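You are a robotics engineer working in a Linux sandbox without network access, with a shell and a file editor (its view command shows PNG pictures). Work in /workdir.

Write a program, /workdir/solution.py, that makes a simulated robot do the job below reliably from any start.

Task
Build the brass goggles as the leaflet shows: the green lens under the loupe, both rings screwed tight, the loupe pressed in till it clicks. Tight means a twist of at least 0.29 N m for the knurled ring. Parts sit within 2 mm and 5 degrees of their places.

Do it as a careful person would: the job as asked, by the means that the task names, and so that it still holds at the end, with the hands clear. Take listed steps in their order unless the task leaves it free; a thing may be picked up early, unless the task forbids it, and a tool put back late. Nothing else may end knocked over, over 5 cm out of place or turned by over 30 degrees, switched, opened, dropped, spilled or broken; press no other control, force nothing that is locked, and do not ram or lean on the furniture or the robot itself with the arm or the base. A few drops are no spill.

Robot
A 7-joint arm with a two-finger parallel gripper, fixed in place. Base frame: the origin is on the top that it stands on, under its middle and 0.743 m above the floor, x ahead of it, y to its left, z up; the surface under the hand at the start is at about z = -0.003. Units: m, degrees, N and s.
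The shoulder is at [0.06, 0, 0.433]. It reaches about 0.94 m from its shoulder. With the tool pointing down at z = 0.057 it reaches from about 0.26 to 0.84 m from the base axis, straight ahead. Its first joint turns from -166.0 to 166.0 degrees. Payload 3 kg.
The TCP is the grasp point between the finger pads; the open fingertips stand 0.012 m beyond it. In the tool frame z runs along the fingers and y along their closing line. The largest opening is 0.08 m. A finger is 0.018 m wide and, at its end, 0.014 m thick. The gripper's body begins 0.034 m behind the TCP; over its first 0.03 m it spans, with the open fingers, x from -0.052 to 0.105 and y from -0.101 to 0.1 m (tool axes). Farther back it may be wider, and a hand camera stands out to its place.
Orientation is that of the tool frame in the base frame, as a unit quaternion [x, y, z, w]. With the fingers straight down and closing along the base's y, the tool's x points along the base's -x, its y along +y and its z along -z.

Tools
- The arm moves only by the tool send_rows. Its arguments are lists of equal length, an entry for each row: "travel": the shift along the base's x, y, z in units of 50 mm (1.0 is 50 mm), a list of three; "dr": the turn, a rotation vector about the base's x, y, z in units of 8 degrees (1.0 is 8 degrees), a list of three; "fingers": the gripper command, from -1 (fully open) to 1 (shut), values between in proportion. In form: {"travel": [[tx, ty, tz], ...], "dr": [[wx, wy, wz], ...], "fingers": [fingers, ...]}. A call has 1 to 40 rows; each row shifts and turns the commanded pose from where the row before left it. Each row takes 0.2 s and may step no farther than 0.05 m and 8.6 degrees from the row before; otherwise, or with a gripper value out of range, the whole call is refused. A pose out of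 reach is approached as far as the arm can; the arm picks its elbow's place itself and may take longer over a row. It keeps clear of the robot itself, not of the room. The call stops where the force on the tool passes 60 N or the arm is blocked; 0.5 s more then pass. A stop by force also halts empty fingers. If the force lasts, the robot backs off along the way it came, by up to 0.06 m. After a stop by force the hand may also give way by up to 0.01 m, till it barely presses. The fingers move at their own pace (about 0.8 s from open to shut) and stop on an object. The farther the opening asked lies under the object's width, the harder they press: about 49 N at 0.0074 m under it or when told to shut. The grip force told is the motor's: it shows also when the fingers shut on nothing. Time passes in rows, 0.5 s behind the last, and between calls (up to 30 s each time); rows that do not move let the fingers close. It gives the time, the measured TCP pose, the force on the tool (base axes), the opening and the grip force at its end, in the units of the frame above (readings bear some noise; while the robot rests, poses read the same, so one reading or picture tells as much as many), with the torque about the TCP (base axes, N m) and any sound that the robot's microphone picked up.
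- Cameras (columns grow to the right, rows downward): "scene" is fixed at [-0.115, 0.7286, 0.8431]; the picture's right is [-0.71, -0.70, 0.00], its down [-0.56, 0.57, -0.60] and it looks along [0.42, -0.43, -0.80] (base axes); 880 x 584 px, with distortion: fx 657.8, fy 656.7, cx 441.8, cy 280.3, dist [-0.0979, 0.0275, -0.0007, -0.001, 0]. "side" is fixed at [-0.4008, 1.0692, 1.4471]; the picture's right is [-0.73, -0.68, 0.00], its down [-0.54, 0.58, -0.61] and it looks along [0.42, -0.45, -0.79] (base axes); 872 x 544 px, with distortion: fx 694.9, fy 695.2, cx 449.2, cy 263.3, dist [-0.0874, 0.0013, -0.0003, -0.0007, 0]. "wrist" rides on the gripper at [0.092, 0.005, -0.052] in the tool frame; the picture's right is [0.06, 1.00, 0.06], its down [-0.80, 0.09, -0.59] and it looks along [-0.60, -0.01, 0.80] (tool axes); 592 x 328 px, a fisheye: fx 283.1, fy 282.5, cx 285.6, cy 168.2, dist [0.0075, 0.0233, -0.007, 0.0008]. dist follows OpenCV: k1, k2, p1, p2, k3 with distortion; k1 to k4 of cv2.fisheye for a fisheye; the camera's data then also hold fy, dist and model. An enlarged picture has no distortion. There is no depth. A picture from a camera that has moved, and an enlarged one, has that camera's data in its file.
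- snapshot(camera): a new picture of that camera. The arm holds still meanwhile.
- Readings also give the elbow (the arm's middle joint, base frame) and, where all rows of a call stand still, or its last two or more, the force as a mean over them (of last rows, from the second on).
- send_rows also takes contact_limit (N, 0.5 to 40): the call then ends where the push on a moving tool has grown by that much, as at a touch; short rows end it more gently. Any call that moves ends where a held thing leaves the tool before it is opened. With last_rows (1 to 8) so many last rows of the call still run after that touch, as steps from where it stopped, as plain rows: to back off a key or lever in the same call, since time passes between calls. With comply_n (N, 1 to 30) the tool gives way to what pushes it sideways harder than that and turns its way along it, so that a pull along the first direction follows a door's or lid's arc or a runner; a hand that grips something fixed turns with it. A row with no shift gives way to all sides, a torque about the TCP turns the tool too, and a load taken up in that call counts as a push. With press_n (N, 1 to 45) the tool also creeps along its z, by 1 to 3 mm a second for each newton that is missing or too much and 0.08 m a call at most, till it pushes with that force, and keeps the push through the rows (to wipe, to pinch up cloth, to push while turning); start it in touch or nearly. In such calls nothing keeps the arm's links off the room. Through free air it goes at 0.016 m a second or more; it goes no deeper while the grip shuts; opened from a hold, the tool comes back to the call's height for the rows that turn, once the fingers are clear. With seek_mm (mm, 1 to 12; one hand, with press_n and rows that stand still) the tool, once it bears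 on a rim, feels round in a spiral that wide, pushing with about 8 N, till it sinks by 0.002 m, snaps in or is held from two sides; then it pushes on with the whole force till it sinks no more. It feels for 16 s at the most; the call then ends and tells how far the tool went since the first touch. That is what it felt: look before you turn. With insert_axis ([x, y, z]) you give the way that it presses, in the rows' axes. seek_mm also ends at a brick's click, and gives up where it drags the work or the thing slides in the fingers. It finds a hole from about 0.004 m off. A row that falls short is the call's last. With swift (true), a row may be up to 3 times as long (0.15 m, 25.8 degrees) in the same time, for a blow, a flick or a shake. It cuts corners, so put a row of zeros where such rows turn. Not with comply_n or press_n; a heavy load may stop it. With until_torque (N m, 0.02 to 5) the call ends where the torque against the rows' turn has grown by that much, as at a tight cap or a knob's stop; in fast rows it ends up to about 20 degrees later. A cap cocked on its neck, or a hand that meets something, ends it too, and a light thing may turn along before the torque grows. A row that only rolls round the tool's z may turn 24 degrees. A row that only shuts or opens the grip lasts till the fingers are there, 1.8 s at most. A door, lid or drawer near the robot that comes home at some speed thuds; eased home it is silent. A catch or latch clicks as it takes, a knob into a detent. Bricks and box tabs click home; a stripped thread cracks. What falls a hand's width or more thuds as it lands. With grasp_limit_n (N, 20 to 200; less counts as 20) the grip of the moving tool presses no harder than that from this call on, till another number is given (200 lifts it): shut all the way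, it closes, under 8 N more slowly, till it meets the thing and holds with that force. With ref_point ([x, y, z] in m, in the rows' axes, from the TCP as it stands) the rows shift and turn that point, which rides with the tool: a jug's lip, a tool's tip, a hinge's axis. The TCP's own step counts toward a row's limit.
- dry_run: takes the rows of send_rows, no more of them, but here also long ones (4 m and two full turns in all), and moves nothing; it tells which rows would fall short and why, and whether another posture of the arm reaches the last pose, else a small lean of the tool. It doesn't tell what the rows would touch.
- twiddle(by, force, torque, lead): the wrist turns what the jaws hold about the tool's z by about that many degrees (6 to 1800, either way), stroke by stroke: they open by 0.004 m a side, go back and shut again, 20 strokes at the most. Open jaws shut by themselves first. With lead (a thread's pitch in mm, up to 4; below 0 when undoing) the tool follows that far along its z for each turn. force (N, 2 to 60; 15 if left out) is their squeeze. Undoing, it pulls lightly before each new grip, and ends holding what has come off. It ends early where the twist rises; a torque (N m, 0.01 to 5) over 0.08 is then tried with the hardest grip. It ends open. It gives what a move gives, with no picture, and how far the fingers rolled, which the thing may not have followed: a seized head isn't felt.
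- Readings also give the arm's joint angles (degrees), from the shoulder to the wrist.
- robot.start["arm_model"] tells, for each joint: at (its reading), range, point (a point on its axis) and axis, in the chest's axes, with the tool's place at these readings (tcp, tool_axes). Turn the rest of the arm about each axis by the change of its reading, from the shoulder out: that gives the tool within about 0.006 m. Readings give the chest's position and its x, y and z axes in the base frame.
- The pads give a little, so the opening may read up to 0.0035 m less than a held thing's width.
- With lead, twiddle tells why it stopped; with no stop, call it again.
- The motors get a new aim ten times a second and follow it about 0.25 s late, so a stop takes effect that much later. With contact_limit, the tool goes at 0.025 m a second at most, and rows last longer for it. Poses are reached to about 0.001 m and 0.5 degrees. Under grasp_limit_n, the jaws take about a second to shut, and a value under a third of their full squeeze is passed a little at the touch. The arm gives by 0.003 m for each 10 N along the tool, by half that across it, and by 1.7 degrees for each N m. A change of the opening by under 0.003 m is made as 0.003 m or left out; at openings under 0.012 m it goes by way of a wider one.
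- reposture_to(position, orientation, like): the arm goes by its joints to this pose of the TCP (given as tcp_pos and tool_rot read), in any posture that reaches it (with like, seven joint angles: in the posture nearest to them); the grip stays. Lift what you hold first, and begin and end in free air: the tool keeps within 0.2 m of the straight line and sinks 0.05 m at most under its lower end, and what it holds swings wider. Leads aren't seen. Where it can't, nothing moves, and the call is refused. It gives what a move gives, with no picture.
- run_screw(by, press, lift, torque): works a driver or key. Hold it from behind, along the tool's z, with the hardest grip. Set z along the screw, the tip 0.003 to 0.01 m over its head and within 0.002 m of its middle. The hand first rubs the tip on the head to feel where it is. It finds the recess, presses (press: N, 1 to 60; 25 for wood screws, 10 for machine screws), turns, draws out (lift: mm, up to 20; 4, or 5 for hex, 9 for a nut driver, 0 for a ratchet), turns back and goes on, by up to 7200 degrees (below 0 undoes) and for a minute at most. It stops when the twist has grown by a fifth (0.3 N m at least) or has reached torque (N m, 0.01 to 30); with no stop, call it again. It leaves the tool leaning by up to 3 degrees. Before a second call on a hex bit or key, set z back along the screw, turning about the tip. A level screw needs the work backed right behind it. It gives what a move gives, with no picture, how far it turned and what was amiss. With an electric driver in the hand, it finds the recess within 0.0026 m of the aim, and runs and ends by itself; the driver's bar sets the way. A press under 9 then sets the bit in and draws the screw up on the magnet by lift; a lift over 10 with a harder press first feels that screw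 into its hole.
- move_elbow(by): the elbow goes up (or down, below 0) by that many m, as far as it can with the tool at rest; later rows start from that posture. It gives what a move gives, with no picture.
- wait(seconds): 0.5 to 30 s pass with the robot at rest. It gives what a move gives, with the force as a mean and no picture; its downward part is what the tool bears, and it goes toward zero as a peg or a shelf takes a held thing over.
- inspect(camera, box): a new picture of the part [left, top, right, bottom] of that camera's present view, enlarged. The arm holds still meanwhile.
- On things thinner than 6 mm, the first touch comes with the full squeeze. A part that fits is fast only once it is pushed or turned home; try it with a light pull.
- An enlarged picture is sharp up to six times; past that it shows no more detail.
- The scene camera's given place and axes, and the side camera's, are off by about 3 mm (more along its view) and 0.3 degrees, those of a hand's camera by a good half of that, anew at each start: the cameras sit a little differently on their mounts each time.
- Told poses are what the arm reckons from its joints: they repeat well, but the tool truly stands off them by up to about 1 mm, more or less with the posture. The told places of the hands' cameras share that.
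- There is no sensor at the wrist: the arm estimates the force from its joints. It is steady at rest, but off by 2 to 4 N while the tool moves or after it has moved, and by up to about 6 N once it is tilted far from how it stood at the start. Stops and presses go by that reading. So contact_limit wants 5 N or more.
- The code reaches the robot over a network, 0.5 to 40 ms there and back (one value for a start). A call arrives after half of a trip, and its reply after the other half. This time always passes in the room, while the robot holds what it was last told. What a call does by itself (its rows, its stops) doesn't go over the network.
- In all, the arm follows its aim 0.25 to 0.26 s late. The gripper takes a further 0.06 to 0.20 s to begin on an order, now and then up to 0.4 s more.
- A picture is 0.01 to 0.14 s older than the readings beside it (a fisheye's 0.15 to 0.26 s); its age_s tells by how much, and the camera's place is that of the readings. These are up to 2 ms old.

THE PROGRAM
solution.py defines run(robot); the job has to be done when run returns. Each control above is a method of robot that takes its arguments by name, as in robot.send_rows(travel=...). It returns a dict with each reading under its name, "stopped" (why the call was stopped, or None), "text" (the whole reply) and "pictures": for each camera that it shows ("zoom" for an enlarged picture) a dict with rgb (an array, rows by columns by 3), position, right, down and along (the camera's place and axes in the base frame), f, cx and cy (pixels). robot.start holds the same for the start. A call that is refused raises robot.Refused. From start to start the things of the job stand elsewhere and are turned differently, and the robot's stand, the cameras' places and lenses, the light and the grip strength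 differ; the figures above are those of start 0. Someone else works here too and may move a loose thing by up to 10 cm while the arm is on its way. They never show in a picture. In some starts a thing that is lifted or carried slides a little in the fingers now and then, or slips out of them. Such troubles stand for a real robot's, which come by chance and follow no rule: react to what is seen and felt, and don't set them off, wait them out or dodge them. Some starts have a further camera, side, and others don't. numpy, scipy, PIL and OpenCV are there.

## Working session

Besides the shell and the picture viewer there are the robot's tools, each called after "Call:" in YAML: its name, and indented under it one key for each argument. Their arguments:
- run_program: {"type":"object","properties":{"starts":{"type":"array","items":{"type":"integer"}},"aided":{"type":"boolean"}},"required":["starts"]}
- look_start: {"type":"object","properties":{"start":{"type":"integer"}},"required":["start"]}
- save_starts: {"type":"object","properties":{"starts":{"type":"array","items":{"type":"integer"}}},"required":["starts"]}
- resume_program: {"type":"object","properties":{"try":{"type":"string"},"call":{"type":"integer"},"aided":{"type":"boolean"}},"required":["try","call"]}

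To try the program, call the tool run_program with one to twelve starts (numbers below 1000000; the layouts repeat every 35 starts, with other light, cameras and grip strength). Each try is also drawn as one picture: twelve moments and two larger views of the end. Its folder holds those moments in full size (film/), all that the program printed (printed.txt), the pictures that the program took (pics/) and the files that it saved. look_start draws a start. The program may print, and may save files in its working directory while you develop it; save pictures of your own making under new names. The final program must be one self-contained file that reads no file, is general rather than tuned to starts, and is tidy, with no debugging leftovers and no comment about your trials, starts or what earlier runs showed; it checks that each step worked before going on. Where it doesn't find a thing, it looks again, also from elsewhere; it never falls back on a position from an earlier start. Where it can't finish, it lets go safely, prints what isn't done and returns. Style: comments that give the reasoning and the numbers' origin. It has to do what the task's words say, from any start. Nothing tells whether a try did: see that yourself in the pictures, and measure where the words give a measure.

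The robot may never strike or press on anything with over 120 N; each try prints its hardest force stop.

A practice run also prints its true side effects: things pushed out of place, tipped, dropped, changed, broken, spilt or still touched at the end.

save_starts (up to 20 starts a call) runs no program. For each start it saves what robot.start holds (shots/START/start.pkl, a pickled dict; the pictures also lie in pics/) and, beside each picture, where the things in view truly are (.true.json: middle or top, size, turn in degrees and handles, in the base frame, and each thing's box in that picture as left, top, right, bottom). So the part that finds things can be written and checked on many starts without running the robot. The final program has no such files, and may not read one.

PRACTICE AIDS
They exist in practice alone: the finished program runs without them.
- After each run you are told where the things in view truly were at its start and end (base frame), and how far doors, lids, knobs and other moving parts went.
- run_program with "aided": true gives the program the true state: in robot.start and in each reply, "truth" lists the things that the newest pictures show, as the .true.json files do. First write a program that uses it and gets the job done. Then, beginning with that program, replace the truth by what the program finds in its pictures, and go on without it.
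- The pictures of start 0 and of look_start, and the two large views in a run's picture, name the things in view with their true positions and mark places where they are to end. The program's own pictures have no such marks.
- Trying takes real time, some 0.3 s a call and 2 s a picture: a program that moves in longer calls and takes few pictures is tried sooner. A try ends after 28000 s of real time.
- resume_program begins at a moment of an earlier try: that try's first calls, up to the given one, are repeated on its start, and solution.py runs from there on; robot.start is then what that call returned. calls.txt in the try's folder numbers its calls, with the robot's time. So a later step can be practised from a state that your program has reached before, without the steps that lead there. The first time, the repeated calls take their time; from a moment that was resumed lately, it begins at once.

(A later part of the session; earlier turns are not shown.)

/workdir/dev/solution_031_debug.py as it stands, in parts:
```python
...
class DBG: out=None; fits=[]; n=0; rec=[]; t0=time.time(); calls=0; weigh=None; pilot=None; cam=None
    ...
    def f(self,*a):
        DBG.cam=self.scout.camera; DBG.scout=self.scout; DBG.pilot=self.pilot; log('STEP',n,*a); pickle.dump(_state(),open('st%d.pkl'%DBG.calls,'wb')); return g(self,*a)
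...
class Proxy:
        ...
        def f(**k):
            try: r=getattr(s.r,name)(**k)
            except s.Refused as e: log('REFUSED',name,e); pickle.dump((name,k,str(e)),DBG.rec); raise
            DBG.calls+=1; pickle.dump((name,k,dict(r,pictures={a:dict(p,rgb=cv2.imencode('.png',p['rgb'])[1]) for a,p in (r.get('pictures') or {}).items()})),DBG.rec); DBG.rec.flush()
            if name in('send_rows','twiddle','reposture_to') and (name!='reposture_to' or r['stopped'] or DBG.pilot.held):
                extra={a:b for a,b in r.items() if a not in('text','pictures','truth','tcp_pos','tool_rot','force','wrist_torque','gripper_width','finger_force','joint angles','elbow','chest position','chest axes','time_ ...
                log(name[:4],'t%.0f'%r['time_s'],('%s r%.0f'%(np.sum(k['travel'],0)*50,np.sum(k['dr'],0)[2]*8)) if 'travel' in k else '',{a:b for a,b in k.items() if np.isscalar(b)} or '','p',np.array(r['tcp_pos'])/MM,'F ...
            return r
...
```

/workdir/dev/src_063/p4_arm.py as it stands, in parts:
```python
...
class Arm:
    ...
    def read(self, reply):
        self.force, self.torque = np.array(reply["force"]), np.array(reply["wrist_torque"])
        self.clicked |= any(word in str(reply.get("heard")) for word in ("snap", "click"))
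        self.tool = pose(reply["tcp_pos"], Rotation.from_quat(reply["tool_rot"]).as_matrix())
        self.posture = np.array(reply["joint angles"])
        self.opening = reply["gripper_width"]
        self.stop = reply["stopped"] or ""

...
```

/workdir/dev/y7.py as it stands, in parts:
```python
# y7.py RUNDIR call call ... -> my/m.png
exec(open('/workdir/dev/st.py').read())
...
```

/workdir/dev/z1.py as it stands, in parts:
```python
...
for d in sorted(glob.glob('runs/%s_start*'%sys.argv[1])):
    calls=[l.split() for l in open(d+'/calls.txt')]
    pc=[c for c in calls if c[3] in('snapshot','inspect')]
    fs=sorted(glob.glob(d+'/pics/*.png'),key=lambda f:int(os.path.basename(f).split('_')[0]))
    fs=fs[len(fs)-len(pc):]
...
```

```bash
cd /workdir && cat > dev/z2.py <<'E'
import glob,re,numpy as np
num=lambda s:[float(x) for x in re.findall(r'-?\d+\.?\d*(?:e-?\d+)?',s)]
for d in sorted(glob.glob('runs/0[2-5]*_start*')):
    if d[5:8] not in('023','024','027','028','031','046','049','053'): continue
    L=open(d+'/out.txt').read().split('\n')
    try:
        i0=next(i for i,l in enumerate(L) if 'STEP mount first ring' in l)
        i1=next(i for i in range(i0,len(L)) if 'AT first ring True' in L[i])
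    except StopIteration: continue
    g0=[l for l in L[:i0] if 'FIT' in l and 'lens guard' in l and 'tilt17' not in l and 'tilt18' not in l][-1]
    p0=np.array(num(g0.split('guard')[1]))
    a0=[l for l in L[i0:i1] if 'AT first guard' in l][-1]
    k=max(i for i in range(i0,i1) if 'contact_limit' in L[i])
    seg=[]
    for l in L[k:i1]:
        if ' send ' not in l: break
        seg.append(l)
        if l.split(' w')[-1].split('/')[1].startswith('0'): break
    F=[num(l.split(' F ')[1])[:3] for l in seg]; P=[num(l.split(' p ')[1])[:3] for l in seg]
    held=[l for l in L[i0:k] if 'FIT' in l and 'knurled' in l][-1]
    fr=[l for l in L[k:i1] if 'goggle frame' in l][0]; f=num(fr.split('frame')[1])
    g1=None
    for l in L[i1:]:
        if 'FIT' in l and 'lens guard' in l:
            g1=np.array(num(l.split('guard')[1])); sh=l.split()[3]; break
    if g1 is None: continue
    at=num(L[i1].split('True')[1])
    print(d[5:8],d[-3:],'s%.2f'%f[-1],'g',num(a0.split('True')[1])[:2] if 'True' in a0 else '', 'T' if 'TOUCH' in L[k] else '-',len(seg),'dF',np.round(np.subtract(F[-2],F[-1]),0),'fr',f[5:7],f[10],'ringz',at[2],'| red',sh,'tilt',g1[3],'dyaw %.0f'%((g1[4]-p0[4]+30)%60-30),np.round(g1[:3]-p0[:3],1))
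E
python3 dev/z2.py | tr -s ' '
```

```text
Traceback (most recent call last):
  File "/workdir/dev/z2.py", line 12, in <module>
    a0=[l for l in L[i0:i1] if 'AT first guard' in l][-1]
       ~~~~~~~~~~~~~~~~~~~~~~~~~~~~~~~~~~~~~~~~~~~~~~^^^^
IndexError: list index out of range
```

```bash
cd /workdir && sed -i "s/a0=\[l for l in L\[i0:i1\] if/a0=[l for l in L[:i1] if/" dev/z2.py && python3 dev/z2.py | tr -s ' ' | tr -d ','
```

```text
023 157 s0.95 g [0.0 -0.0] - 2 dF [ 0. -1. -1.] fr [0.6 -0.3] -0.0 ringz -1.1 | red 0.94 tilt 0.3 dyaw 0 [ 0.9 -0.4 0.3]
023 158 s1.06 g [-1.1 -0.6] T 4 dF [ 2. -6. 1.] fr [0.1 -0.0] 0.6 ringz -0.3 | red 0.96 tilt 0.2 dyaw 0 [ 1.1 -0.2 0. ]
023 159 s1.00 g [-0.2 -0.3] T 4 dF [ 0. -0. 1.] fr [-0.4 0.3] 0.4 ringz -0.9 | red 0.89 tilt 0.1 dyaw 0 [-0.3 0.6 0. ]
023 160 s1.03 g [0.1 -0.7] - 2 dF [ 0. -1. 1.] fr [0.3 0.0] -0.1 ringz -0.9 | red 0.92 tilt 0.1 dyaw 0 [ 0.2 -0.9 0.2]
023 161 s0.99 g [-0.2 0.2] T 5 dF [-1. -1. -0.] fr [0.1 0.1] 0.3 ringz 0.2 | red 0.92 tilt 0.3 dyaw -1 [-0.4 -1.1 0.1]
023 162 s0.99 g [0.1 0.8] - 2 dF [ 0. 0. -0.] fr [0.6 -0.1] 0.1 ringz -1.4 | red 0.88 tilt 0.2 dyaw -0 [ 2.8 -0.6 0.2]
023 163 s1.08 g [-0.8 -0.4] T 4 dF [-2. -0. 0.] fr [-0.6 1.1] -0.7 ringz 0.2 | red 0.95 tilt 0.3 dyaw -2 [-0.4 -1.5 -0.3]
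023 164 s0.94 g [-0.9 -0.3] T 5 dF [-0. -0. 0.] fr [0.1 0.2] -0.3 ringz 0.1 | red 0.90 tilt 0.2 dyaw -2 [ 0.2 -0.7 -0.3]
023 165 s1.06 g [0.4 0.3] - 2 dF [-1. -0. 4.] fr [-0.1 0.6] 0.3 ringz 0.5 | red 0.96 tilt 0.1 dyaw 0 [-0.3 -1.3 0.1]
023 166 s0.99 g [-0.5 0.7] T 4 dF [-4. -1. -2.] fr [0.4 -0.3] -0.6 ringz -1.4 | red 0.86 tilt 0.2 dyaw -0 [2. 0. 0.]
024 167 s0.95 g [0.7 0.3] T 5 dF [-2. -2. -1.] fr [-0.2 -0.7] -0.2 ringz 0.2 | red 0.94 tilt 0.3 dyaw -1 [ 1.5 -1.6 -0.4]
024 168 s1.00 g [-0.3 -0.2] T 5 dF [ 2. -1. 1.] fr [-0.6 0.7] 0.2 ringz 0.4 | red 0.81 tilt 0.2 dyaw -6 [-1.4 0. 0. ]
024 170 s0.94 g [-0.6 -0.1] - 2 dF [-0. -0. -2.] fr [0.1 -0.1] 0.0 ringz -0.9 | red 0.91 tilt 0.3 dyaw -1 [0.3 0.2 0.1]
024 173 s0.95 g [-1.0 0.8] T 5 dF [ 1. -2. 2.] fr [0.5 0.3] -0.0 ringz 0.2 | red 0.89 tilt 0.1 dyaw 0 [ 0.2 -0.5 0. ]
024 174 s1.05 g [-0.0 0.4] - 2 dF [-0. -0. 0.] fr [0.2 0.2] 0.1 ringz -1.0 | red 0.89 tilt 0.1 dyaw -1 [ 0.9 -0.5 0. ]
024 178 s0.94 g [-0.7 0.0] - 2 dF [-2. -0. -1.] fr [-0.0 -0.4] 0.4 ringz 0.0 | red 0.91 tilt 0.1 dyaw -1 [-1. -1. 0.]
024 180 s1.06 g [-0.1 0.4] - 2 dF [ 1. 1. -1.] fr [-0.1 0.2] -0.2 ringz -0.9 | red 0.90 tilt 0.1 dyaw -1 [ 0.9 -0.3 -0.1]
024 183 s1.03 g [-0.5 0.3] - 2 dF [ 0. -0. -0.] fr [0.3 0.4] -0.1 ringz -0.9 | red 0.93 tilt 0.1 dyaw 0 [-0.5 -0.3 -0.1]
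027 300 s1.03 g [-0.6 -0.0] - 2 dF [-0. 0. 0.] fr [0.1 0.3] 0.3 ringz -0.7 | red 0.91 tilt 0.1 dyaw 0 [-0.8 -0.7 0.3]
027 301 s1.00 g [-1.0 0.8] - 2 dF [-1. -1. 4.] fr [0.0 0.6] 0.1 ringz 0.1 | red 0.91 tilt 0.2 dyaw -2 [-0.2 0.2 0.2]
027 302 s0.99 g [-0.4 -0.3] T 4 dF [ 0. -0. 0.] fr [-0.0 0.7] 0.1 ringz -0.7 | red 0.87 tilt 0.2 dyaw -0 [-0.8 0.8 0.1]
027 303 s1.07 g [0.9 0.4] - 2 dF [-0. 2. 3.] fr [-0.5 -0.1] 0.7 ringz -0.1 | red 0.95 tilt 0.1 dyaw 0 [-0.5 0. 0. ]
027 304 s0.94 g [-0.8 -0.9] T 5 dF [-0. -0. 1.] fr [-0.1 0.5] 0.2 ringz 0.5 | red 0.87 tilt 0.2 dyaw -1 [ 0.2 1.6 -0.2]
027 305 s1.06 g [-0.4 -0.1] - 2 dF [-1. -1. 3.] fr [0.0 0.1] 0.1 ringz 0.5 | red 0.93 tilt 0.1 dyaw -1 [0.7 0. 0.1]
027 306 s0.99 g [-0.4 -0.8] T 4 dF [-0. -1. 2.] fr [-0.7 0.5] -0.4 ringz -1.2 | red 0.96 tilt 0.1 dyaw 0 [-0.9 0.3 0.1]
027 309 s0.94 g [-0.0 -0.2] - 2 dF [ 0. -0. 2.] fr [0.1 0.6] -0.0 ringz 0.6 | red 0.89 tilt 0.2 dyaw 2 [ 0.4 2.7 -0.2]
027 310 s0.95 g [-0.8 0.6] - 2 dF [-2. -1. 1.] fr [-0.3 0.6] 0.9 ringz -1.0 | red 0.90 tilt 0.1 dyaw 0 [-1.8 0.4 -0.2]
027 326 s1.06 g [-0.1 -0.4] T 4 dF [-0. 0. 0.] fr [-0.0 0.0] 0.1 ringz -0.5 | red 0.86 tilt 0.2 dyaw -1 [-2. -0.6 -0.2]
028 307 s0.95 g [-0.3 0.2] - 2 dF [0. 0. 1.] fr [0.2 -0.1] 0.0 ringz 0.2 | red 0.91 tilt 0.1 dyaw 2 [-1.3 -0.8 -0.4]
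028 308 s1.00 g [0.1 -0.3] T 5 dF [0. 1. 0.] fr [-0.2 -0.2] -0.2 ringz 0.2 | red 0.91 tilt 0.2 dyaw 0 [ 1.7 0. -0.1]
028 311 s1.03 g [-0.5 -0.7] T 5 dF [ 0. -0. -1.] fr [0.1 -0.2] -0.8 ringz 0.6 | red 0.93 tilt 0.2 dyaw 0 [-0.5 0. 0. ]
028 312 s1.08 g [-1.3 -0.4] - 2 dF [-1. 1. 1.] fr [0.8 0.3] -0.0 ringz -0.7 | red 0.87 tilt 0.1 dyaw -1 [ 0.6 -0.2 0. ]
028 313 s0.95 g [-0.7 0.1] - 2 dF [-0. -1. 1.] fr [0.1 0.3] 0.2 ringz -0.0 | red 0.90 tilt 0.1 dyaw 0 [ 1.3 -0.4 0. ]
028 314 s1.05 g [0.8 0.8] - 2 dF [-1. -0. 1.] fr [-0.2 -0.7] -0.1 ringz -0.9 | red 0.83 tilt 0.1 dyaw 1 [ 0.1 -0.5 0.4]
028 315 s1.04 g [0.0 -0.2] - 2 dF [0. 0. 1.] fr [-0.1 0.5] -0.1 ringz -0.5 | red 0.92 tilt 0.1 dyaw 0 [-0.4 0.4 0. ]
028 317 s1.00 g [0.1 0.7] - 2 dF [ 1. -1. 5.] fr [-0.2 0.5] -0.6 ringz -0.1 | red 0.91 tilt 0.0 dyaw -1 [-1.1 0.7 0. ]
028 318 s0.94 g [0.1 -0.0] - 2 dF [ 0. -1. 2.] fr [-0.1 0.0] -0.3 ringz 0.1 | red 0.89 tilt 0.2 dyaw 0 [-0.2 -0.4 0. ]
031 319 s0.97 g [-0.5 -0.2] T 5 dF [1. 2. 1.] fr [-0.2 0.0] -0.0 ringz -0.1 | red 0.88 tilt 0.2 dyaw -0 [0.2 1.2 0.5]
031 320 s1.06 g [-0.7 -0.3] - 2 dF [ 0. -1. 0.] fr [-0.1 0.4] 0.3 ringz -0.8 | red 0.91 tilt 0.0 dyaw -1 [0.3 1.1 0.3]
031 321 s1.07 g [-0.6 0.3] - 2 dF [-0. -2. -0.] fr [-0.1 0.2] 0.1 ringz -0.2 | red 0.93 tilt 0.2 dyaw 0 [ 1.4 -0.6 -0.1]
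031 322 s0.94 g [-1.1 -0.5] - 2 dF [-0. -3. 2.] fr [0.4 0.2] 0.5 ringz -0.6 | red 0.96 tilt 0.1 dyaw 0 [ 1.1 -0.5 0.2]
031 323 s1.03 g [-0.2 0.2] T 5 dF [ 0. -0. 0.] fr [0.1 0.5] 0.3 ringz -0.4 | red 0.92 tilt 0.1 dyaw -1 [ 0.4 1.2 -0.1]
031 324 s0.99 g [-0.4 -0.1] T 4 dF [ 0. -1. -0.] fr [-0.3 0.1] -0.1 ringz -0.2 | red 0.94 tilt 0.1 dyaw 0 [0.2 0.3 0.1]
031 325 s0.96 g [-1.0 0.3] - 2 dF [0. 1. 1.] fr [-0.4 0.4] -0.2 ringz 0.3 | red 0.91 tilt 0.1 dyaw -0 [-1. 0. -0.1]
031 327 s0.94 g [-0.4 0.4] T 4 dF [ 0. -0. 0.] fr [-0.0 -0.4] -0.1 ringz -0.9 | red 0.91 tilt 0.2 dyaw -4 [-0.3 0.9 0.1]
031 328 s0.93 g [-0.6 0.2] - 2 dF [ 0. -0. 1.] fr [0.2 0.2] 0.1 ringz -0.7 | red 0.89 tilt 0.2 dyaw -1 [ 0.2 -0.7 0.3]
031 329 s1.03 g [0.2 0.9] T 5 dF [0. 0. 1.] fr [-0.3 -0.2] 0.1 ringz 0.4 | red 0.88 tilt 0.1 dyaw 0 [-1.3 -0.2 0.3]
046 330 s1.08 g [0.3 0.2] - 2 dF [-1. -1. 2.] fr [0.3 0.0] 0.2 ringz 0.4 | red 0.92 tilt 0.0 dyaw 1 [-1.5 -0.8 -0.6]
046 331 s1.07 g [-0.5 0.4] - 2 dF [-3. 1. 3.] fr [-0.0 0.8] 0.4 ringz -0.8 | red 0.90 tilt 0.1 dyaw -2 [0.8 2.1 0.3]
046 332 s0.94 g [0.4 0.4] - 2 dF [-1. -0. 0.] fr [-0.4 0.4] -0.1 ringz -1.2 | red 0.90 tilt 0.1 dyaw 0 [-1. 1.5 -0.5]
046 333 s1.06 g [-0.6 0.0] - 2 dF [ 0. 0. -0.] fr [0.6 -0.1] -0.0 ringz -0.1 | red 0.95 tilt 0.1 dyaw 0 [-0.5 0.5 -0.1]
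046 334 s1.00 g [-0.0 0.4] T 5 dF [-0. -0. 1.] fr [0.2 -0.3] -0.1 ringz 0.2 | red 0.87 tilt 0.1 dyaw 0 [-0.2 -1.2 0. ]
046 335 s1.03 g [0.6 0.3] - 2 dF [-0. 0. 2.] fr [0.1 -0.3] 0.2 ringz -0.6 | red 0.90 tilt 0.2 dyaw -2 [ 0.4 -1.6 0.1]
046 336 s0.99 g [-0.3 -0.6] T 5 dF [ 0. -2. 1.] fr [-0.7 -0.6] 0.3 ringz 0.2 | red 0.89 tilt 0.2 dyaw -0 [-1.8 -0.9 -0.2]
046 337 s0.99 g [-1.1 0.4] T 5 dF [ 0. 0. -0.] fr [-0.3 0.3] -0.2 ringz -0.7 | red 0.93 tilt 0.1 dyaw -1 [ 0.1 -0.4 0.1]
046 338 s1.07 g [0.9 -0.4] - 2 dF [-0. 0. 1.] fr [-0.6 -0.8] 0.3 ringz -0.2 | red 0.97 tilt 0.1 dyaw 1 [ 0.3 -1.8 0.1]
046 358 s1.03 g [-0.4 0.9] T 4 dF [-0. -0. 0.] fr [0.9 0.5] -0.0 ringz -0.7 | red 0.92 tilt 0.1 dyaw 0 [1.9 0.2 0.7]
049 339 s0.94 g [-1.0 -0.3] - 2 dF [-3. -3. 4.] fr [-0.3 0.2] 0.1 ringz 0.7 | red 0.94 tilt 0.2 dyaw 0 [-0.7 0.4 0.1]
049 340 s1.06 g [-0.7 0.0] T 5 dF [1. 0. 2.] fr [-0.6 -0.5] 0.6 ringz 0.6 | red 0.88 tilt 0.1 dyaw -1 [ 0.4 -0.7 -0.1]
049 341 s0.99 g [-0.0 -0.6] T 7 dF [-0. -0. 1.] fr [-0.1 0.7] -0.2 ringz -1.0 | red 0.66 tilt 0.2 dyaw -1 [ 0.7 -0.9 2.2]
049 342 s0.95 g [0.5 1.0] - 2 dF [-0. -0. 2.] fr [0.5 -1.1] 0.0 ringz 0.5 | red 0.90 tilt 0.1 dyaw 1 [ 0.4 -1.5 -0.2]
049 343 s1.00 g [-0.3 0.1] - 2 dF [-2. 1. 3.] fr [-0.4 0.6] 0.2 ringz 0.1 | red 0.93 tilt 0.1 dyaw 0 [ 0.7 1.1 -0.1]
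049 345 s0.94 g [-0.4 -1.0] - 2 dF [ 1. -0. -1.] fr [0.4 -0.5] 0.0 ringz -1.1 | red 0.89 tilt 0.1 dyaw 0 [1. 0.3 0.2]
049 346 s1.03 g [0.5 0.3] - 2 dF [ 1. -0. 3.] fr [-0.3 0.2] 1.3 ringz 0.6 | red 0.94 tilt 0.1 dyaw 1 [ 0.1 -0.5 0. ]
049 347 s1.08 g [-0.5 0.6] - 2 dF [-0. 0. -0.] fr [0.0 -0.1] -0.1 ringz -0.4 | red 0.89 tilt 0.1 dyaw 0 [0.7 0.5 0.2]
049 348 s0.95 g [0.3 -0.3] - 2 dF [0. 0. 2.] fr [-0.2 -0.2] 0.2 ringz 0.7 | red 0.95 tilt 0.3 dyaw 6 [ 0.9 -1.1 0.4]
053 349 s1.06 g [1.0 -0.2] T 4 dF [-2. -1. 1.] fr [0.0 -0.8] 1.0 ringz -0.9 | red 0.45 tilt 0.2 dyaw -2 [-2.3 -3.6 0.2]
053 350 s1.04 g [-0.6 0.5] - 2 dF [-1. -2. 2.] fr [0.4 0.0] -0.0 ringz -0.6 | red 0.88 tilt 0.1 dyaw -1 [ 0.6 -1.4 0.4]
053 351 s1.04 g [-0.5 -0.1] - 2 dF [ 0. -0. 2.] fr [-0.0 0.0] -0.2 ringz -0.4 | red 0.91 tilt 0.1 dyaw -1 [ 0.8 -1.4 -0.1]
053 352 s1.00 g [0.8 -0.3] - 2 dF [1. 1. 2.] fr [-0.6 0.6] -0.4 ringz 0.0 | red 0.89 tilt 0.1 dyaw -1 [-2.5 1.1 0. ]
053 353 s0.94 g [0.2 0.7] - 2 dF [-0. -1. 0.] fr [0.4 -0.1] 0.2 ringz -0.2 | red 0.88 tilt 0.1 dyaw -0 [ 1.5 -1. 0.2]
053 354 s0.97 g [0.5 0.5] T 5 dF [0. 0. 1.] fr [-0.0 -0.2] -0.1 ringz 0.3 | red 0.87 tilt 0.1 dyaw -1 [0.9 1.6 0.6]
053 355 s1.06 g [-0.1 0.1] - 2 dF [-0. -0. -1.] fr [0.2 0.1] 0.3 ringz -1.0 | red 0.89 tilt 0.0 dyaw -0 [-1.2 -0.4 0.1]
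053 376 s0.99 g [0.8 0.3] T 4 dF [-1. 1. 0.] fr [-0.6 -1.2] -0.0 ringz -1.0 | red 0.93 tilt 0.2 dyaw 1 [-0.1 -1.2 0.2]
053 377 s0.94 g [-0.4 0.7] T 5 dF [-0. -1. 0.] fr [0.3 0.2] 0.1 ringz 0.2 | red 0.90 tilt 0.1 dyaw 0 [ 0.9 -0.9 0. ]
053 379 s0.94 g [-0.5 0.2] - 2 dF [-0. -0. 1.] fr [0.4 -0.2] 0.4 ringz -0.1 | red 0.86 tilt 0.2 dyaw 1 [-1.3 -0.2 -0.1]
```

```bash
cd /workdir && cat > dev/z3.py <<'E'
# z3.py RUNDIR first last [RUNDIR first last ...] : the program's pictures between two calls -> my/m.png
import sys,glob,os,cv2,numpy as np
ims=[];A=sys.argv[1:]
for d,a,b in zip(A[::3],A[1::3],A[2::3]):
    calls=[l.split() for l in open(d+'/calls.txt')]
    pc=[c for c in calls if c[3] in('snapshot','inspect')]
    fs=sorted(glob.glob(d+'/pics/*.png'),key=lambda f:int(os.path.basename(f).split('_')[0]))[-len(pc):]
    for c,f in zip(pc,fs):
        if int(a)<=int(c[0])<=int(b):
            o=cv2.resize(cv2.imread(f),(200,200),interpolation=cv2.INTER_AREA); cv2.putText(o,'%s c%s'%(d[-3:],c[0]),(3,14),0,.5,(0,255,255),1); ims.append(o)
    while len(ims)%8: ims.append(0*ims[0])
cv2.imwrite('my/m.png',np.vstack([np.hstack(ims[i:i+8]) for i in range(0,len(ims),8)]))
E
python3 dev/z3.py runs/064_start361 240 336 runs/064_start363 185 290 runs/064_start364 290 406
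```

```text
(no output)
```

View /workdir/my/m.png

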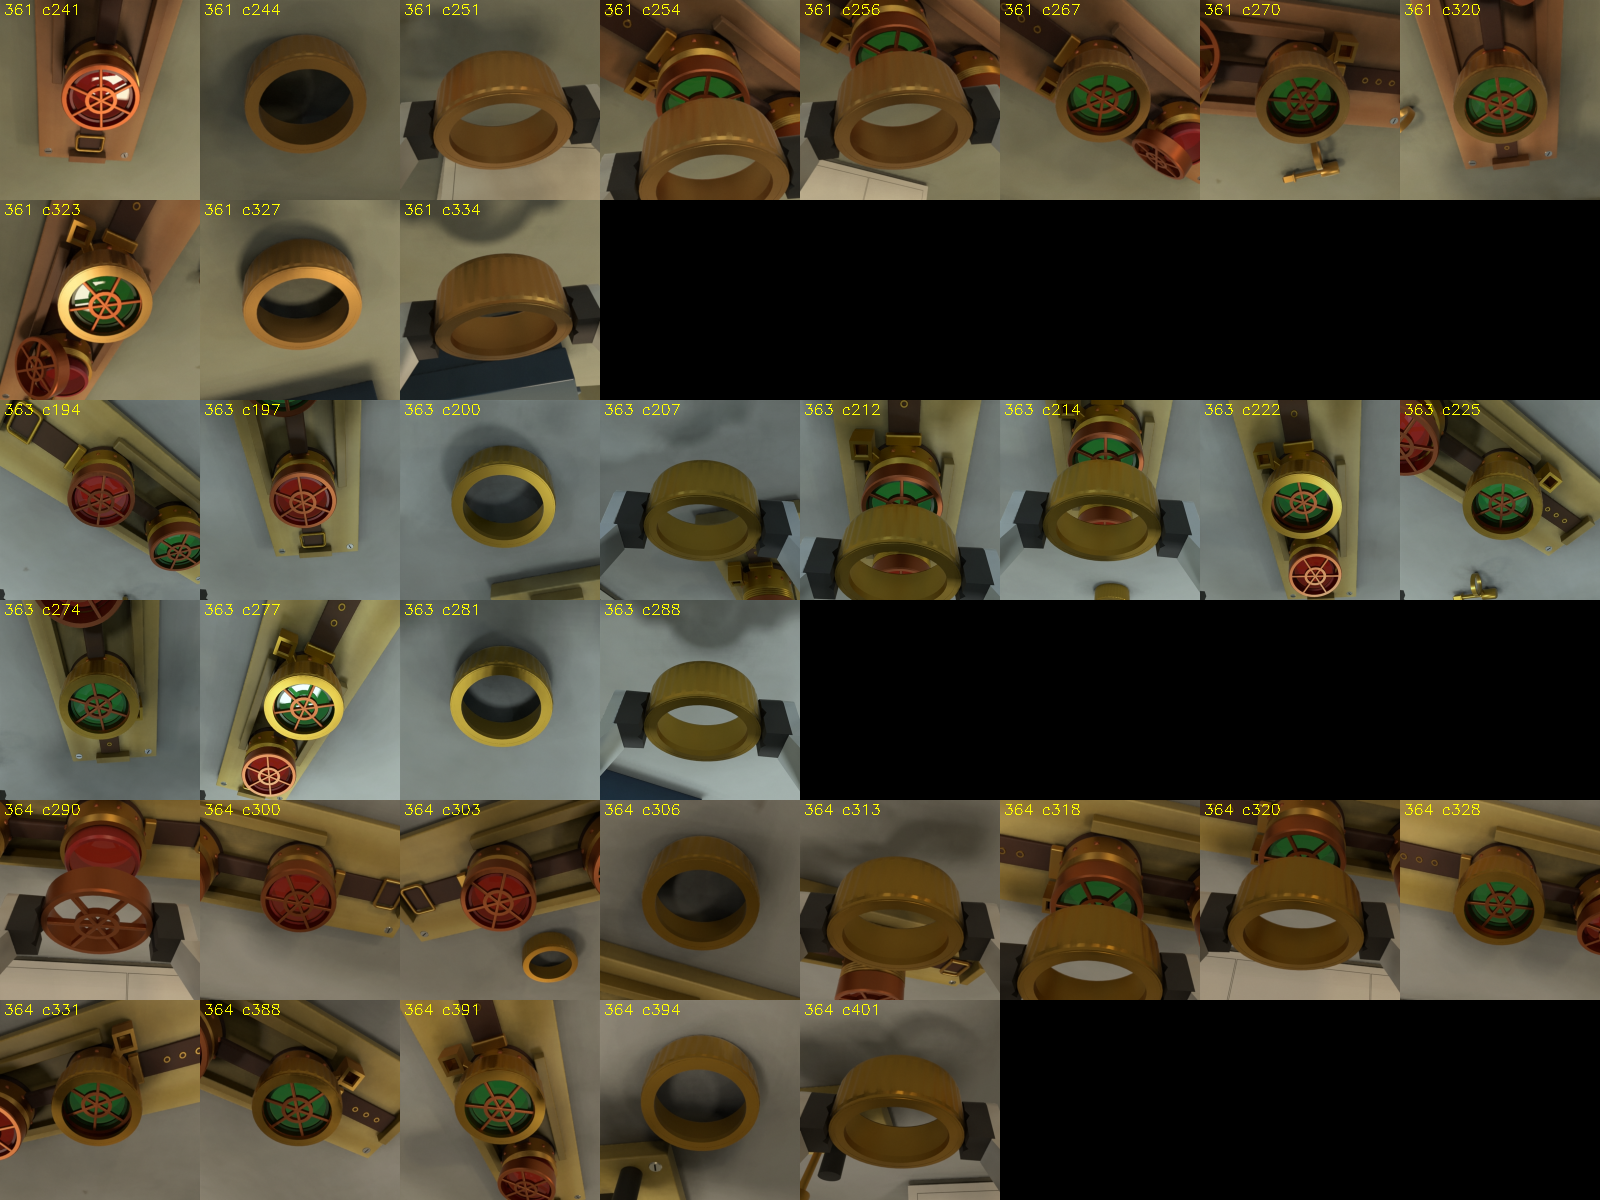

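```bash
cd /workdir && cat > dev/j0.py <<'E'
import numpy as np
def show(robot,tag,r,look=True):
    s=''
    if look:
        T=robot.snapshot(camera='wrist').get('truth') or []
        T=T['things'] if isinstance(T,dict) else T
        s=' | '.join('%s %s y%d t%d'%(t['name'].split()[-1][:2]+t['name'][0],[round(1000*x) for x in t['centre']],t['yaw'],t.get('tilt',0)) for t in T if t['name']!='leaflet' and np.hypot(*np.subtract(t['centre'],r['tcp_pos'])[:2])<.09)
    print(tag,[round(1000*x,1) for x in r['tcp_pos']],r['force'],r.get('heard') or '','STOP' if r['stopped'] else '',s.replace(', ',','))
def go(robot,d,n=1,f=1,roll=0,**k):
    return robot.send_rows(travel=[[x/n/50 for x in d]]*n,dr=[[0,0,roll/8/n]]*n,fingers=[f]*n,**k)
E
cat dev/j0.py - > solution.py <<'E'
def run(robot):
    show(robot,'0',robot.start)
    show(robot,'a',go(robot,(0,0,-8),5))
    for i in range(8): show(robot,i,go(robot,(0,0,-1)))
E
sed -n 212,222p runs/064_start363/calls.txt
```

```text
212 351.0 s inspect
213 352.4 s wait
214 352.4 s inspect
215 353.9 s send_rows
216 356.4 s send_rows
217 357.7 s send_rows
218 359.2 s send_rows
219 360.4 s send_rows
220 361.9 s reposture_to
221 362.9 s wait
222 362.9 s inspect
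```

Call:
resume_program:
  try: "064_start363"
  call: 215
  aided: true

```text
start 363: the program ran to its end; ended at 361 s after 19 calls; force stops 0; side effects: gg ring is still touched; picture: runs/065_start363/film.png
truly, at the start (base frame, m): red lens middle [0.398, 0.539, 0.005], turned 161.0 degrees; lens guard middle [0.278, 0.725, 0.003], turned -25.0 degrees; green lens middle [0.412, 0.329, 0.005], turned -9.0 degrees; lens guard middle [0.218, 0.424, 0.003], turned 110.0 degrees; knurled ring middle [0.351, 0.213, 0.007], turned -60.0 degrees; knurled ring middle [0.364, 0.645, 0.007], turned 137.0 degrees; clip-on loupe middle [0.214, 0.317, 0.008], turned -132.0 degrees; goggle frame middle [0.357, 0.397, 0.021], turned -94.0 degrees
truly, at the end (base frame, m): red lens middle [0.357, 0.432, 0.036], turned 158.0 degrees; lens guard middle [0.357, 0.429, 0.044], turned -39.0 degrees; green lens middle [0.352, 0.362, 0.033], turned 15.0 degrees; lens guard middle [0.353, 0.362, 0.038], turned 88.0 degrees; knurled ring middle [0.352, 0.362, 0.041], turned -43.0 degrees; knurled ring middle [0.364, 0.645, 0.007], turned 137.0 degrees; clip-on loupe middle [0.214, 0.317, 0.008], turned -132.0 degrees; goggle frame middle [0.357, 0.397, 0.021], turned -94.0 degrees; leaflet middle [0.645, 0.437, 0.141], turned -92.0 degrees
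0 [351.7, 362.9, 62.7] [-0.6, 0.6, -0.6]   ler [358,433,33] y159 t0 | gul [357,433,38] y-34 t0 | leg [352,363,33] y12 t0 | gul [352,363,38] y86 t0 | rik [352,362,57] y-43 t1 | frg [357,398,21] y-94 t0
a [352.0, 362.5, 54.4] [-0.1, 0.0, -0.7]   ler [358,433,33] y159 t0 | gul [357,433,38] y-34 t0 | leg [352,362,33] y12 t0 | gul [352,362,38] y86 t0 | rik [352,361,49] y-43 t1 | frg [357,398,21] y-94 t0
0 [351.9, 362.4, 52.9] [0.1, 0.2, -0.7]   ler [358,433,33] y159 t0 | gul [357,433,38] y-34 t0 | leg [352,362,33] y12 t0 | gul [352,362,38] y86 t0 | rik [352,361,47] y-43 t1 | frg [357,398,21] y-94 t0
1 [351.9, 362.3, 52.1] [0.0, 0.1, -0.7]   ler [358,433,33] y159 t0 | gul [357,433,38] y-34 t0 | leg [352,362,33] y12 t0 | gul [352,362,38] y87 t0 | rik [352,361,46] y-43 t1 | frg [357,398,21] y-94 t0
2 [351.9, 361.9, 50.8] [-0.3, 0.5, -0.6]   ler [358,433,33] y159 t0 | gul [357,433,38] y-34 t0 | leg [352,362,33] y12 t0 | gul [352,362,38] y87 t0 | rik [352,361,45] y-43 t1 | frg [357,398,21] y-94 t0
3 [351.9, 361.9, 51.0] [-0.4, 0.6, -0.8]   ler [358,433,33] y159 t0 | gul [357,433,38] y-34 t0 | leg [352,362,33] y12 t0 | gul [352,362,38] y87 t0 | rik [352,361,45] y-43 t1 | frg [357,398,21] y-94 t0
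4 [351.9, 362.3, 49.4] [-0.4, 0.6, -0.9]   ler [358,433,33] y159 t0 | gul [357,433,38] y-34 t0 | leg [352,362,33] y12 t0 | gul [352,362,38] y87 t0 | rik [352,361,44] y-43 t1 | frg [357,398,21] y-94 t0
5 [351.9, 362.7, 48.5] [-0.7, 1.4, -1.4]   ler [357,432,37] y158 t30 | gul [357,429,44] y-39 t17 | leg [352,362,34] y15 t0 | gul [353,362,39] y88 t0 | rik [352,362,42] y-43 t0 | frg [357,397,22] y-94 t0
6 [351.6, 362.7, 47.6] [-0.1, -0.1, 0.6]   ler [357,432,36] y158 t31 | gul [357,429,44] y-39 t17 | leg [352,362,33] y15 t0 | gul [353,362,38] y88 t0 | rik [352,362,41] y-43 t0 | frg [357,397,21] y-94 t0
7 [351.6, 362.8, 47.6] [-1.4, -1.0, 1.8]   ler [357,432,36] y158 t30 | gul [357,429,44] y-39 t17 | leg [352,362,33] y15 t0 | gul [353,362,38] y88 t0 | rik [352,362,41] y-43 t0 | frg [357,397,21] y-94 t0
```

```bash
cd /workdir && cat > dev/j.sh <<'E'
#!/bin/bash
# j.sh dx dy  rx ry rz  [depth] [extra python line]
cat /workdir/dev/j0.py - > /workdir/solution.py <<F
def run(robot):
    n=int(abs($5)//8)+1
    r=robot.send_rows(travel=[[$1/50/n,$2/50/n,0]]*n,dr=[[$3/8/n,$4/8/n,$5/8/n]]*n,fingers=[1]*n)
    ${7:-pass}
    show(robot,'a',go(robot,(0,0,-8),5))
    show(robot,'b',go(robot,(0,0,8-${6:-15.3}),5,contact_limit=7))
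F
E
chmod +x dev/j.sh; dev/j.sh 0 0 -1.5 0 0
```

```text
(no output)
```

Call:
resume_program:
  try: "064_start363"
  call: 215
  aided: true

```text
start 363: the program ran to its end; ended at 358 s after 5 calls; force stops 0; side effects: gg ring is still touched; picture: runs/066_start363/film.png
truly, at the start (base frame, m): red lens middle [0.398, 0.539, 0.005], turned 161.0 degrees; lens guard middle [0.278, 0.725, 0.003], turned -25.0 degrees; green lens middle [0.412, 0.329, 0.005], turned -9.0 degrees; lens guard middle [0.218, 0.424, 0.003], turned 110.0 degrees; knurled ring middle [0.351, 0.213, 0.007], turned -60.0 degrees; knurled ring middle [0.364, 0.645, 0.007], turned 137.0 degrees; clip-on loupe middle [0.214, 0.317, 0.008], turned -132.0 degrees; goggle frame middle [0.357, 0.397, 0.021], turned -94.0 degrees
truly, at the end (base frame, m): red lens middle [0.357, 0.432, 0.033], turned 153.0 degrees; lens guard middle [0.358, 0.433, 0.038], turned -39.0 degrees; green lens middle [0.352, 0.362, 0.033], turned 14.0 degrees; lens guard middle [0.351, 0.362, 0.038], turned 93.0 degrees; knurled ring middle [0.352, 0.362, 0.042], turned -43.0 degrees; knurled ring middle [0.364, 0.645, 0.007], turned 137.0 degrees; clip-on loupe middle [0.214, 0.317, 0.008], turned -132.0 degrees; goggle frame middle [0.357, 0.397, 0.021], turned -94.0 degrees; leaflet middle [0.645, 0.437, 0.141], turned -92.0 degrees
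a [351.8, 362.7, 54.6] [-0.1, 0.2, 0.0]   ler [358,433,33] y159 t0 | gul [357,433,38] y-34 t0 | leg [352,362,33] y12 t0 | gul [352,362,38] y86 t0 | rik [352,361,48] y-43 t2 | frg [357,397,21] y-94 t0
b [351.6, 362.7, 47.6] [-0.3, 0.5, 1.1]   ler [357,432,33] y153 t0 | gul [358,433,38] y-39 t0 | leg [352,362,33] y14 t0 | gul [351,362,38] y93 t0 | rik [352,362,42] y-43 t0 | frg [357,397,21] y-94 t0
```

```bash
cd /workdir && dev/j.sh 0 0 0 0 0
```

```text
(no output)
```

Call:
resume_program:
  try: "064_start363"
  call: 215
  aided: true

```text
start 363: the program ran to its end; ended at 358 s after 5 calls; force stops 0; side effects: gg ring is still touched; picture: runs/067_start363/film.png
truly, at the start (base frame, m): red lens middle [0.398, 0.539, 0.005], turned 161.0 degrees; lens guard middle [0.278, 0.725, 0.003], turned -25.0 degrees; green lens middle [0.412, 0.329, 0.005], turned -9.0 degrees; lens guard middle [0.218, 0.424, 0.003], turned 110.0 degrees; knurled ring middle [0.351, 0.213, 0.007], turned -60.0 degrees; knurled ring middle [0.364, 0.645, 0.007], turned 137.0 degrees; clip-on loupe middle [0.214, 0.317, 0.008], turned -132.0 degrees; goggle frame middle [0.357, 0.397, 0.021], turned -94.0 degrees
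truly, at the end (base frame, m): red lens middle [0.357, 0.432, 0.037], turned 159.0 degrees; lens guard middle [0.355, 0.426, 0.045], turned -53.0 degrees; green lens middle [0.352, 0.362, 0.033], turned 16.0 degrees; lens guard middle [0.352, 0.362, 0.038], turned 90.0 degrees; knurled ring middle [0.352, 0.362, 0.041], turned -43.0 degrees; knurled ring middle [0.364, 0.645, 0.007], turned 137.0 degrees; clip-on loupe middle [0.214, 0.317, 0.008], turned -132.0 degrees; goggle frame middle [0.357, 0.397, 0.021], turned -94.0 degrees; leaflet middle [0.645, 0.437, 0.141], turned -92.0 degrees
a [351.8, 362.6, 54.9] [-0.2, 0.2, 0.3]   ler [358,433,33] y159 t0 | gul [357,433,38] y-34 t0 | leg [352,363,33] y12 t0 | gul [352,362,38] y87 t0 | rik [352,362,49] y-43 t1 | frg [357,398,21] y-94 t0
b [351.5, 362.8, 47.6] [-0.9, -0.4, 1.2]   ler [357,432,37] y159 t47 | gul [355,426,45] y-53 t29 | leg [352,362,33] y16 t0 | gul [352,362,38] y90 t0 | rik [352,362,41] y-43 t0 | frg [357,397,21] y-94 t0
```

```bash
cd /workdir && sed -i "s/show(robot,'a',go(robot,(0,0,-8),5))/go(robot,(0,0,-8),5)/" dev/j.sh && dev/j.sh 0 0 0 0 90
```

```text
(no output)
```

Call:
resume_program:
  try: "064_start363"
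  call: 215
  aided: true

```text
start 363: the program ran to its end; ended at 360 s after 4 calls; force stops 0; side effects: gg ring is still touched; picture: runs/068_start363/film.png
truly, at the start (base frame, m): red lens middle [0.398, 0.539, 0.005], turned 161.0 degrees; lens guard middle [0.278, 0.725, 0.003], turned -25.0 degrees; green lens middle [0.412, 0.329, 0.005], turned -9.0 degrees; lens guard middle [0.218, 0.424, 0.003], turned 110.0 degrees; knurled ring middle [0.351, 0.213, 0.007], turned -60.0 degrees; knurled ring middle [0.364, 0.645, 0.007], turned 137.0 degrees; clip-on loupe middle [0.214, 0.317, 0.008], turned -132.0 degrees; goggle frame middle [0.357, 0.397, 0.021], turned -94.0 degrees
truly, at the end (base frame, m): red lens middle [0.357, 0.432, 0.036], turned 166.0 degrees; lens guard middle [0.358, 0.431, 0.041], turned -36.0 degrees; green lens middle [0.352, 0.363, 0.033], turned 23.0 degrees; lens guard middle [0.352, 0.362, 0.038], turned 95.0 degrees; knurled ring middle [0.352, 0.362, 0.041], turned 47.0 degrees; knurled ring middle [0.364, 0.645, 0.007], turned 137.0 degrees; clip-on loupe middle [0.214, 0.317, 0.008], turned -132.0 degrees; goggle frame middle [0.357, 0.397, 0.021], turned -93.0 degrees; leaflet middle [0.645, 0.437, 0.141], turned -92.0 degrees
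b [350.9, 362.8, 47.7] [-2.9, 0.4, 0.5]  STOP ler [357,432,36] y166 t10 | gul [358,431,41] y-36 t8 | leg [352,363,33] y23 t0 | gul [352,362,38] y95 t0 | rik [352,362,41] y47 t0 | frg [357,397,21] y-93 t0
```

```bash
cd /workdir && dev/j.sh 0 0 0 0 -90
```

```text
(no output)
```

Call:
resume_program:
  try: "064_start363"
  call: 215
  aided: true

```text
start 363: the program ran to its end; ended at 360 s after 4 calls; force stops 0; side effects: gg ring is still touched; picture: runs/069_start363/film.png
truly, at the start (base frame, m): red lens middle [0.398, 0.539, 0.005], turned 161.0 degrees; lens guard middle [0.278, 0.725, 0.003], turned -25.0 degrees; green lens middle [0.412, 0.329, 0.005], turned -9.0 degrees; lens guard middle [0.218, 0.424, 0.003], turned 110.0 degrees; knurled ring middle [0.351, 0.213, 0.007], turned -60.0 degrees; knurled ring middle [0.364, 0.645, 0.007], turned 137.0 degrees; clip-on loupe middle [0.214, 0.317, 0.008], turned -132.0 degrees; goggle frame middle [0.357, 0.397, 0.021], turned -94.0 degrees
truly, at the end (base frame, m): red lens middle [0.357, 0.433, 0.033], turned 157.0 degrees; lens guard middle [0.357, 0.433, 0.039], turned -36.0 degrees; green lens middle [0.352, 0.363, 0.034], turned 13.0 degrees; lens guard middle [0.351, 0.363, 0.039], turned 85.0 degrees; knurled ring middle [0.351, 0.363, 0.042], turned -133.0 degrees; knurled ring middle [0.364, 0.645, 0.007], turned 137.0 degrees; clip-on loupe middle [0.214, 0.317, 0.008], turned -132.0 degrees; goggle frame middle [0.357, 0.397, 0.021], turned -95.0 degrees; leaflet middle [0.645, 0.437, 0.141], turned -92.0 degrees
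b [351.9, 362.8, 47.8] [-1.3, -0.7, 2.3]   ler [357,433,33] y157 t1 | gul [357,433,39] y-36 t1 | leg [352,363,34] y13 t1 | gul [351,363,39] y85 t1 | rik [351,363,42] y-133 t1 | frg [357,397,21] y-95 t1
```

```bash
cd /workdir && python3 - <<'E'
s=open('dev/j0.py').read()
s=s.replace("r['force'],r.get","np.round(np.degrees(-R.from_quat(r['tool_rot']).as_matrix()[:2,2]),1),r['force'],r.get").replace("import numpy as np","import numpy as np\nfrom scipy.spatial.transform import Rotation as R")
open('dev/j0.py','w').write(s)
E
dev/j.sh 0 0 0 0 0 15.3 "show(robot,'a',go(robot,(0,0,0),2,grasp_limit_n=20),0)"
```

```text
(no output)
```

Call:
resume_program:
  try: "064_start363"
  call: 215
  aided: true

```text
start 363: the program ran to its end; ended at 359 s after 5 calls; force stops 0; side effects: gg ring is still touched; picture: runs/070_start363/film.png
truly, at the start (base frame, m): red lens middle [0.398, 0.539, 0.005], turned 161.0 degrees; lens guard middle [0.278, 0.725, 0.003], turned -25.0 degrees; green lens middle [0.412, 0.329, 0.005], turned -9.0 degrees; lens guard middle [0.218, 0.424, 0.003], turned 110.0 degrees; knurled ring middle [0.351, 0.213, 0.007], turned -60.0 degrees; knurled ring middle [0.364, 0.645, 0.007], turned 137.0 degrees; clip-on loupe middle [0.214, 0.317, 0.008], turned -132.0 degrees; goggle frame middle [0.357, 0.397, 0.021], turned -94.0 degrees
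truly, at the end (base frame, m): red lens middle [0.356, 0.432, 0.033], turned 157.0 degrees; lens guard middle [0.356, 0.432, 0.038], turned -40.0 degrees; green lens middle [0.352, 0.362, 0.033], turned 12.0 degrees; lens guard middle [0.352, 0.362, 0.038], turned 86.0 degrees; knurled ring middle [0.352, 0.362, 0.041], turned -43.0 degrees; knurled ring middle [0.364, 0.645, 0.007], turned 137.0 degrees; clip-on loupe middle [0.214, 0.317, 0.008], turned -132.0 degrees; goggle frame middle [0.357, 0.397, 0.021], turned -94.0 degrees; leaflet middle [0.645, 0.437, 0.141], turned -92.0 degrees
a [351.7, 362.8, 62.2] [0.2 0.8] [-0.5, 0.4, -0.6]   
b [351.7, 362.9, 47.5] [0.2 0.5] [-0.1, 1.3, 0.5]   ler [356,432,33] y157 t0 | gul [356,432,38] y-40 t0 | leg [352,362,33] y12 t0 | gul [352,362,38] y86 t0 | rik [352,362,41] y-43 t0 | frg [357,397,21] y-94 t0
```

```bash
cd /workdir && dev/j.sh 0 0 0 0 30
```

```text
(no output)
```

Call:
resume_program:
  try: "064_start363"
  call: 215
  aided: true

```text
start 363: the program ran to its end; ended at 358 s after 4 calls; force stops 0; side effects: gg ring is still touched; picture: runs/071_start363/film.png
truly, at the start (base frame, m): red lens middle [0.398, 0.539, 0.005], turned 161.0 degrees; lens guard middle [0.278, 0.725, 0.003], turned -25.0 degrees; green lens middle [0.412, 0.329, 0.005], turned -9.0 degrees; lens guard middle [0.218, 0.424, 0.003], turned 110.0 degrees; knurled ring middle [0.351, 0.213, 0.007], turned -60.0 degrees; knurled ring middle [0.364, 0.645, 0.007], turned 137.0 degrees; clip-on loupe middle [0.214, 0.317, 0.008], turned -132.0 degrees; goggle frame middle [0.357, 0.397, 0.021], turned -94.0 degrees
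truly, at the end (base frame, m): red lens middle [0.357, 0.432, 0.033], turned 157.0 degrees; lens guard middle [0.357, 0.431, 0.038], turned -41.0 degrees; green lens middle [0.352, 0.362, 0.033], turned 17.0 degrees; lens guard middle [0.352, 0.362, 0.038], turned 86.0 degrees; knurled ring middle [0.352, 0.362, 0.042], turned -12.0 degrees; knurled ring middle [0.364, 0.645, 0.007], turned 137.0 degrees; clip-on loupe middle [0.214, 0.317, 0.008], turned -132.0 degrees; goggle frame middle [0.357, 0.397, 0.021], turned -94.0 degrees; leaflet middle [0.645, 0.437, 0.141], turned -92.0 degrees
b [351.3, 362.7, 47.7] [-0.3  0.8] [-0.7, 0.0, 1.2]   ler [357,432,33] y157 t0 | gul [357,431,38] y-41 t0 | leg [352,362,33] y17 t0 | gul [352,362,38] y86 t0 | rik [352,362,42] y-12 t0 | frg [357,397,21] y-94 t0
```

```bash
cd /workdir && dev/j.sh 0 0 0 0 30 15.3 "robot.send_rows(travel=[[0,0,0]],dr=[[-1.5/8,0,0]],fingers=[1])"
```

```text
(no output)
```

Call:
resume_program:
  try: "064_start363"
  call: 215
  aided: true

```text
start 363: the program ran to its end; ended at 359 s after 5 calls; force stops 0; side effects: gg ring is still touched; picture: runs/072_start363/film.png
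truly, at the start (base frame, m): red lens middle [0.398, 0.539, 0.005], turned 161.0 degrees; lens guard middle [0.278, 0.725, 0.003], turned -25.0 degrees; green lens middle [0.412, 0.329, 0.005], turned -9.0 degrees; lens guard middle [0.218, 0.424, 0.003], turned 110.0 degrees; knurled ring middle [0.351, 0.213, 0.007], turned -60.0 degrees; knurled ring middle [0.364, 0.645, 0.007], turned 137.0 degrees; clip-on loupe middle [0.214, 0.317, 0.008], turned -132.0 degrees; goggle frame middle [0.357, 0.397, 0.021], turned -94.0 degrees
truly, at the end (base frame, m): red lens middle [0.357, 0.432, 0.033], turned 156.0 degrees; lens guard middle [0.357, 0.432, 0.039], turned -49.0 degrees; green lens middle [0.352, 0.362, 0.033], turned 15.0 degrees; lens guard middle [0.352, 0.362, 0.039], turned 87.0 degrees; knurled ring middle [0.352, 0.362, 0.042], turned -12.0 degrees; knurled ring middle [0.364, 0.645, 0.007], turned 137.0 degrees; clip-on loupe middle [0.214, 0.317, 0.008], turned -132.0 degrees; goggle frame middle [0.357, 0.397, 0.021], turned -93.0 degrees; leaflet middle [0.645, 0.437, 0.141], turned -92.0 degrees
b [351.9, 363.1, 47.3] [-0.3  2. ] [-0.7, -0.6, 2.1]   ler [357,432,33] y156 t0 | gul [357,432,39] y-49 t0 | leg [352,362,33] y15 t0 | gul [352,362,39] y87 t0 | rik [352,362,42] y-12 t0 | frg [357,397,21] y-93 t0
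```

```bash
cd /workdir && dev/j.sh 0 0 0 0 30 15.3 "robot.send_rows(travel=[[0,0,0]],dr=[[1/8,0,0]],fingers=[1])"
```

```text
(no output)
```

Call:
resume_program:
  try: "064_start363"
  call: 215
  aided: true

```text
start 363: the program ran to its end; ended at 359 s after 5 calls; force stops 0; side effects: gg ring is still touched; picture: runs/073_start363/film.png
truly, at the start (base frame, m): red lens middle [0.398, 0.539, 0.005], turned 161.0 degrees; lens guard middle [0.278, 0.725, 0.003], turned -25.0 degrees; green lens middle [0.412, 0.329, 0.005], turned -9.0 degrees; lens guard middle [0.218, 0.424, 0.003], turned 110.0 degrees; knurled ring middle [0.351, 0.213, 0.007], turned -60.0 degrees; knurled ring middle [0.364, 0.645, 0.007], turned 137.0 degrees; clip-on loupe middle [0.214, 0.317, 0.008], turned -132.0 degrees; goggle frame middle [0.357, 0.397, 0.021], turned -94.0 degrees
truly, at the end (base frame, m): red lens middle [0.358, 0.433, 0.033], turned 159.0 degrees; lens guard middle [0.357, 0.433, 0.039], turned -33.0 degrees; green lens middle [0.352, 0.363, 0.033], turned 12.0 degrees; lens guard middle [0.352, 0.362, 0.038], turned 86.0 degrees; knurled ring middle [0.352, 0.362, 0.042], turned -13.0 degrees; knurled ring middle [0.364, 0.645, 0.007], turned 137.0 degrees; clip-on loupe middle [0.214, 0.317, 0.008], turned -132.0 degrees; goggle frame middle [0.357, 0.397, 0.021], turned -94.0 degrees; leaflet middle [0.645, 0.437, 0.141], turned -92.0 degrees
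b [351.5, 363.1, 47.3] [-0.2  0.1] [-1.7, 0.8, 1.1]   ler [358,433,33] y159 t0 | gul [357,433,39] y-33 t0 | leg [352,363,33] y12 t0 | gul [352,362,38] y86 t0 | rik [352,362,42] y-13 t0 | frg [357,397,21] y-94 t0
```

```bash
cd /workdir && cat > dev/k.sh <<'E'
#!/bin/bash
# k.sh yaw gain depth [extra]
cat /workdir/dev/j0.py - > /workdir/solution.py <<F
def run(robot):
    r=robot.start
    if $1:
        go(robot,(0,0,15),int(abs($1)//8)+1,roll=$1); r=go(robot,(0,0,-15),3,contact_limit=7)
    show(robot,'a',r,${5:-0})
    up=-R.from_quat(r['tool_rot']).as_matrix()[:,2]; w=np.degrees(np.cross(up,(0,0,1)))*$2
    ${4:-pass}
    show(robot,'b',robot.send_rows(travel=[[0,0,-$3/500]]*10,dr=[list(w/80)]*10,fingers=[1]*10,contact_limit=7))
F
E
chmod +x dev/k.sh; dev/k.sh 0 1 15.3
```

```text
(no output)
```

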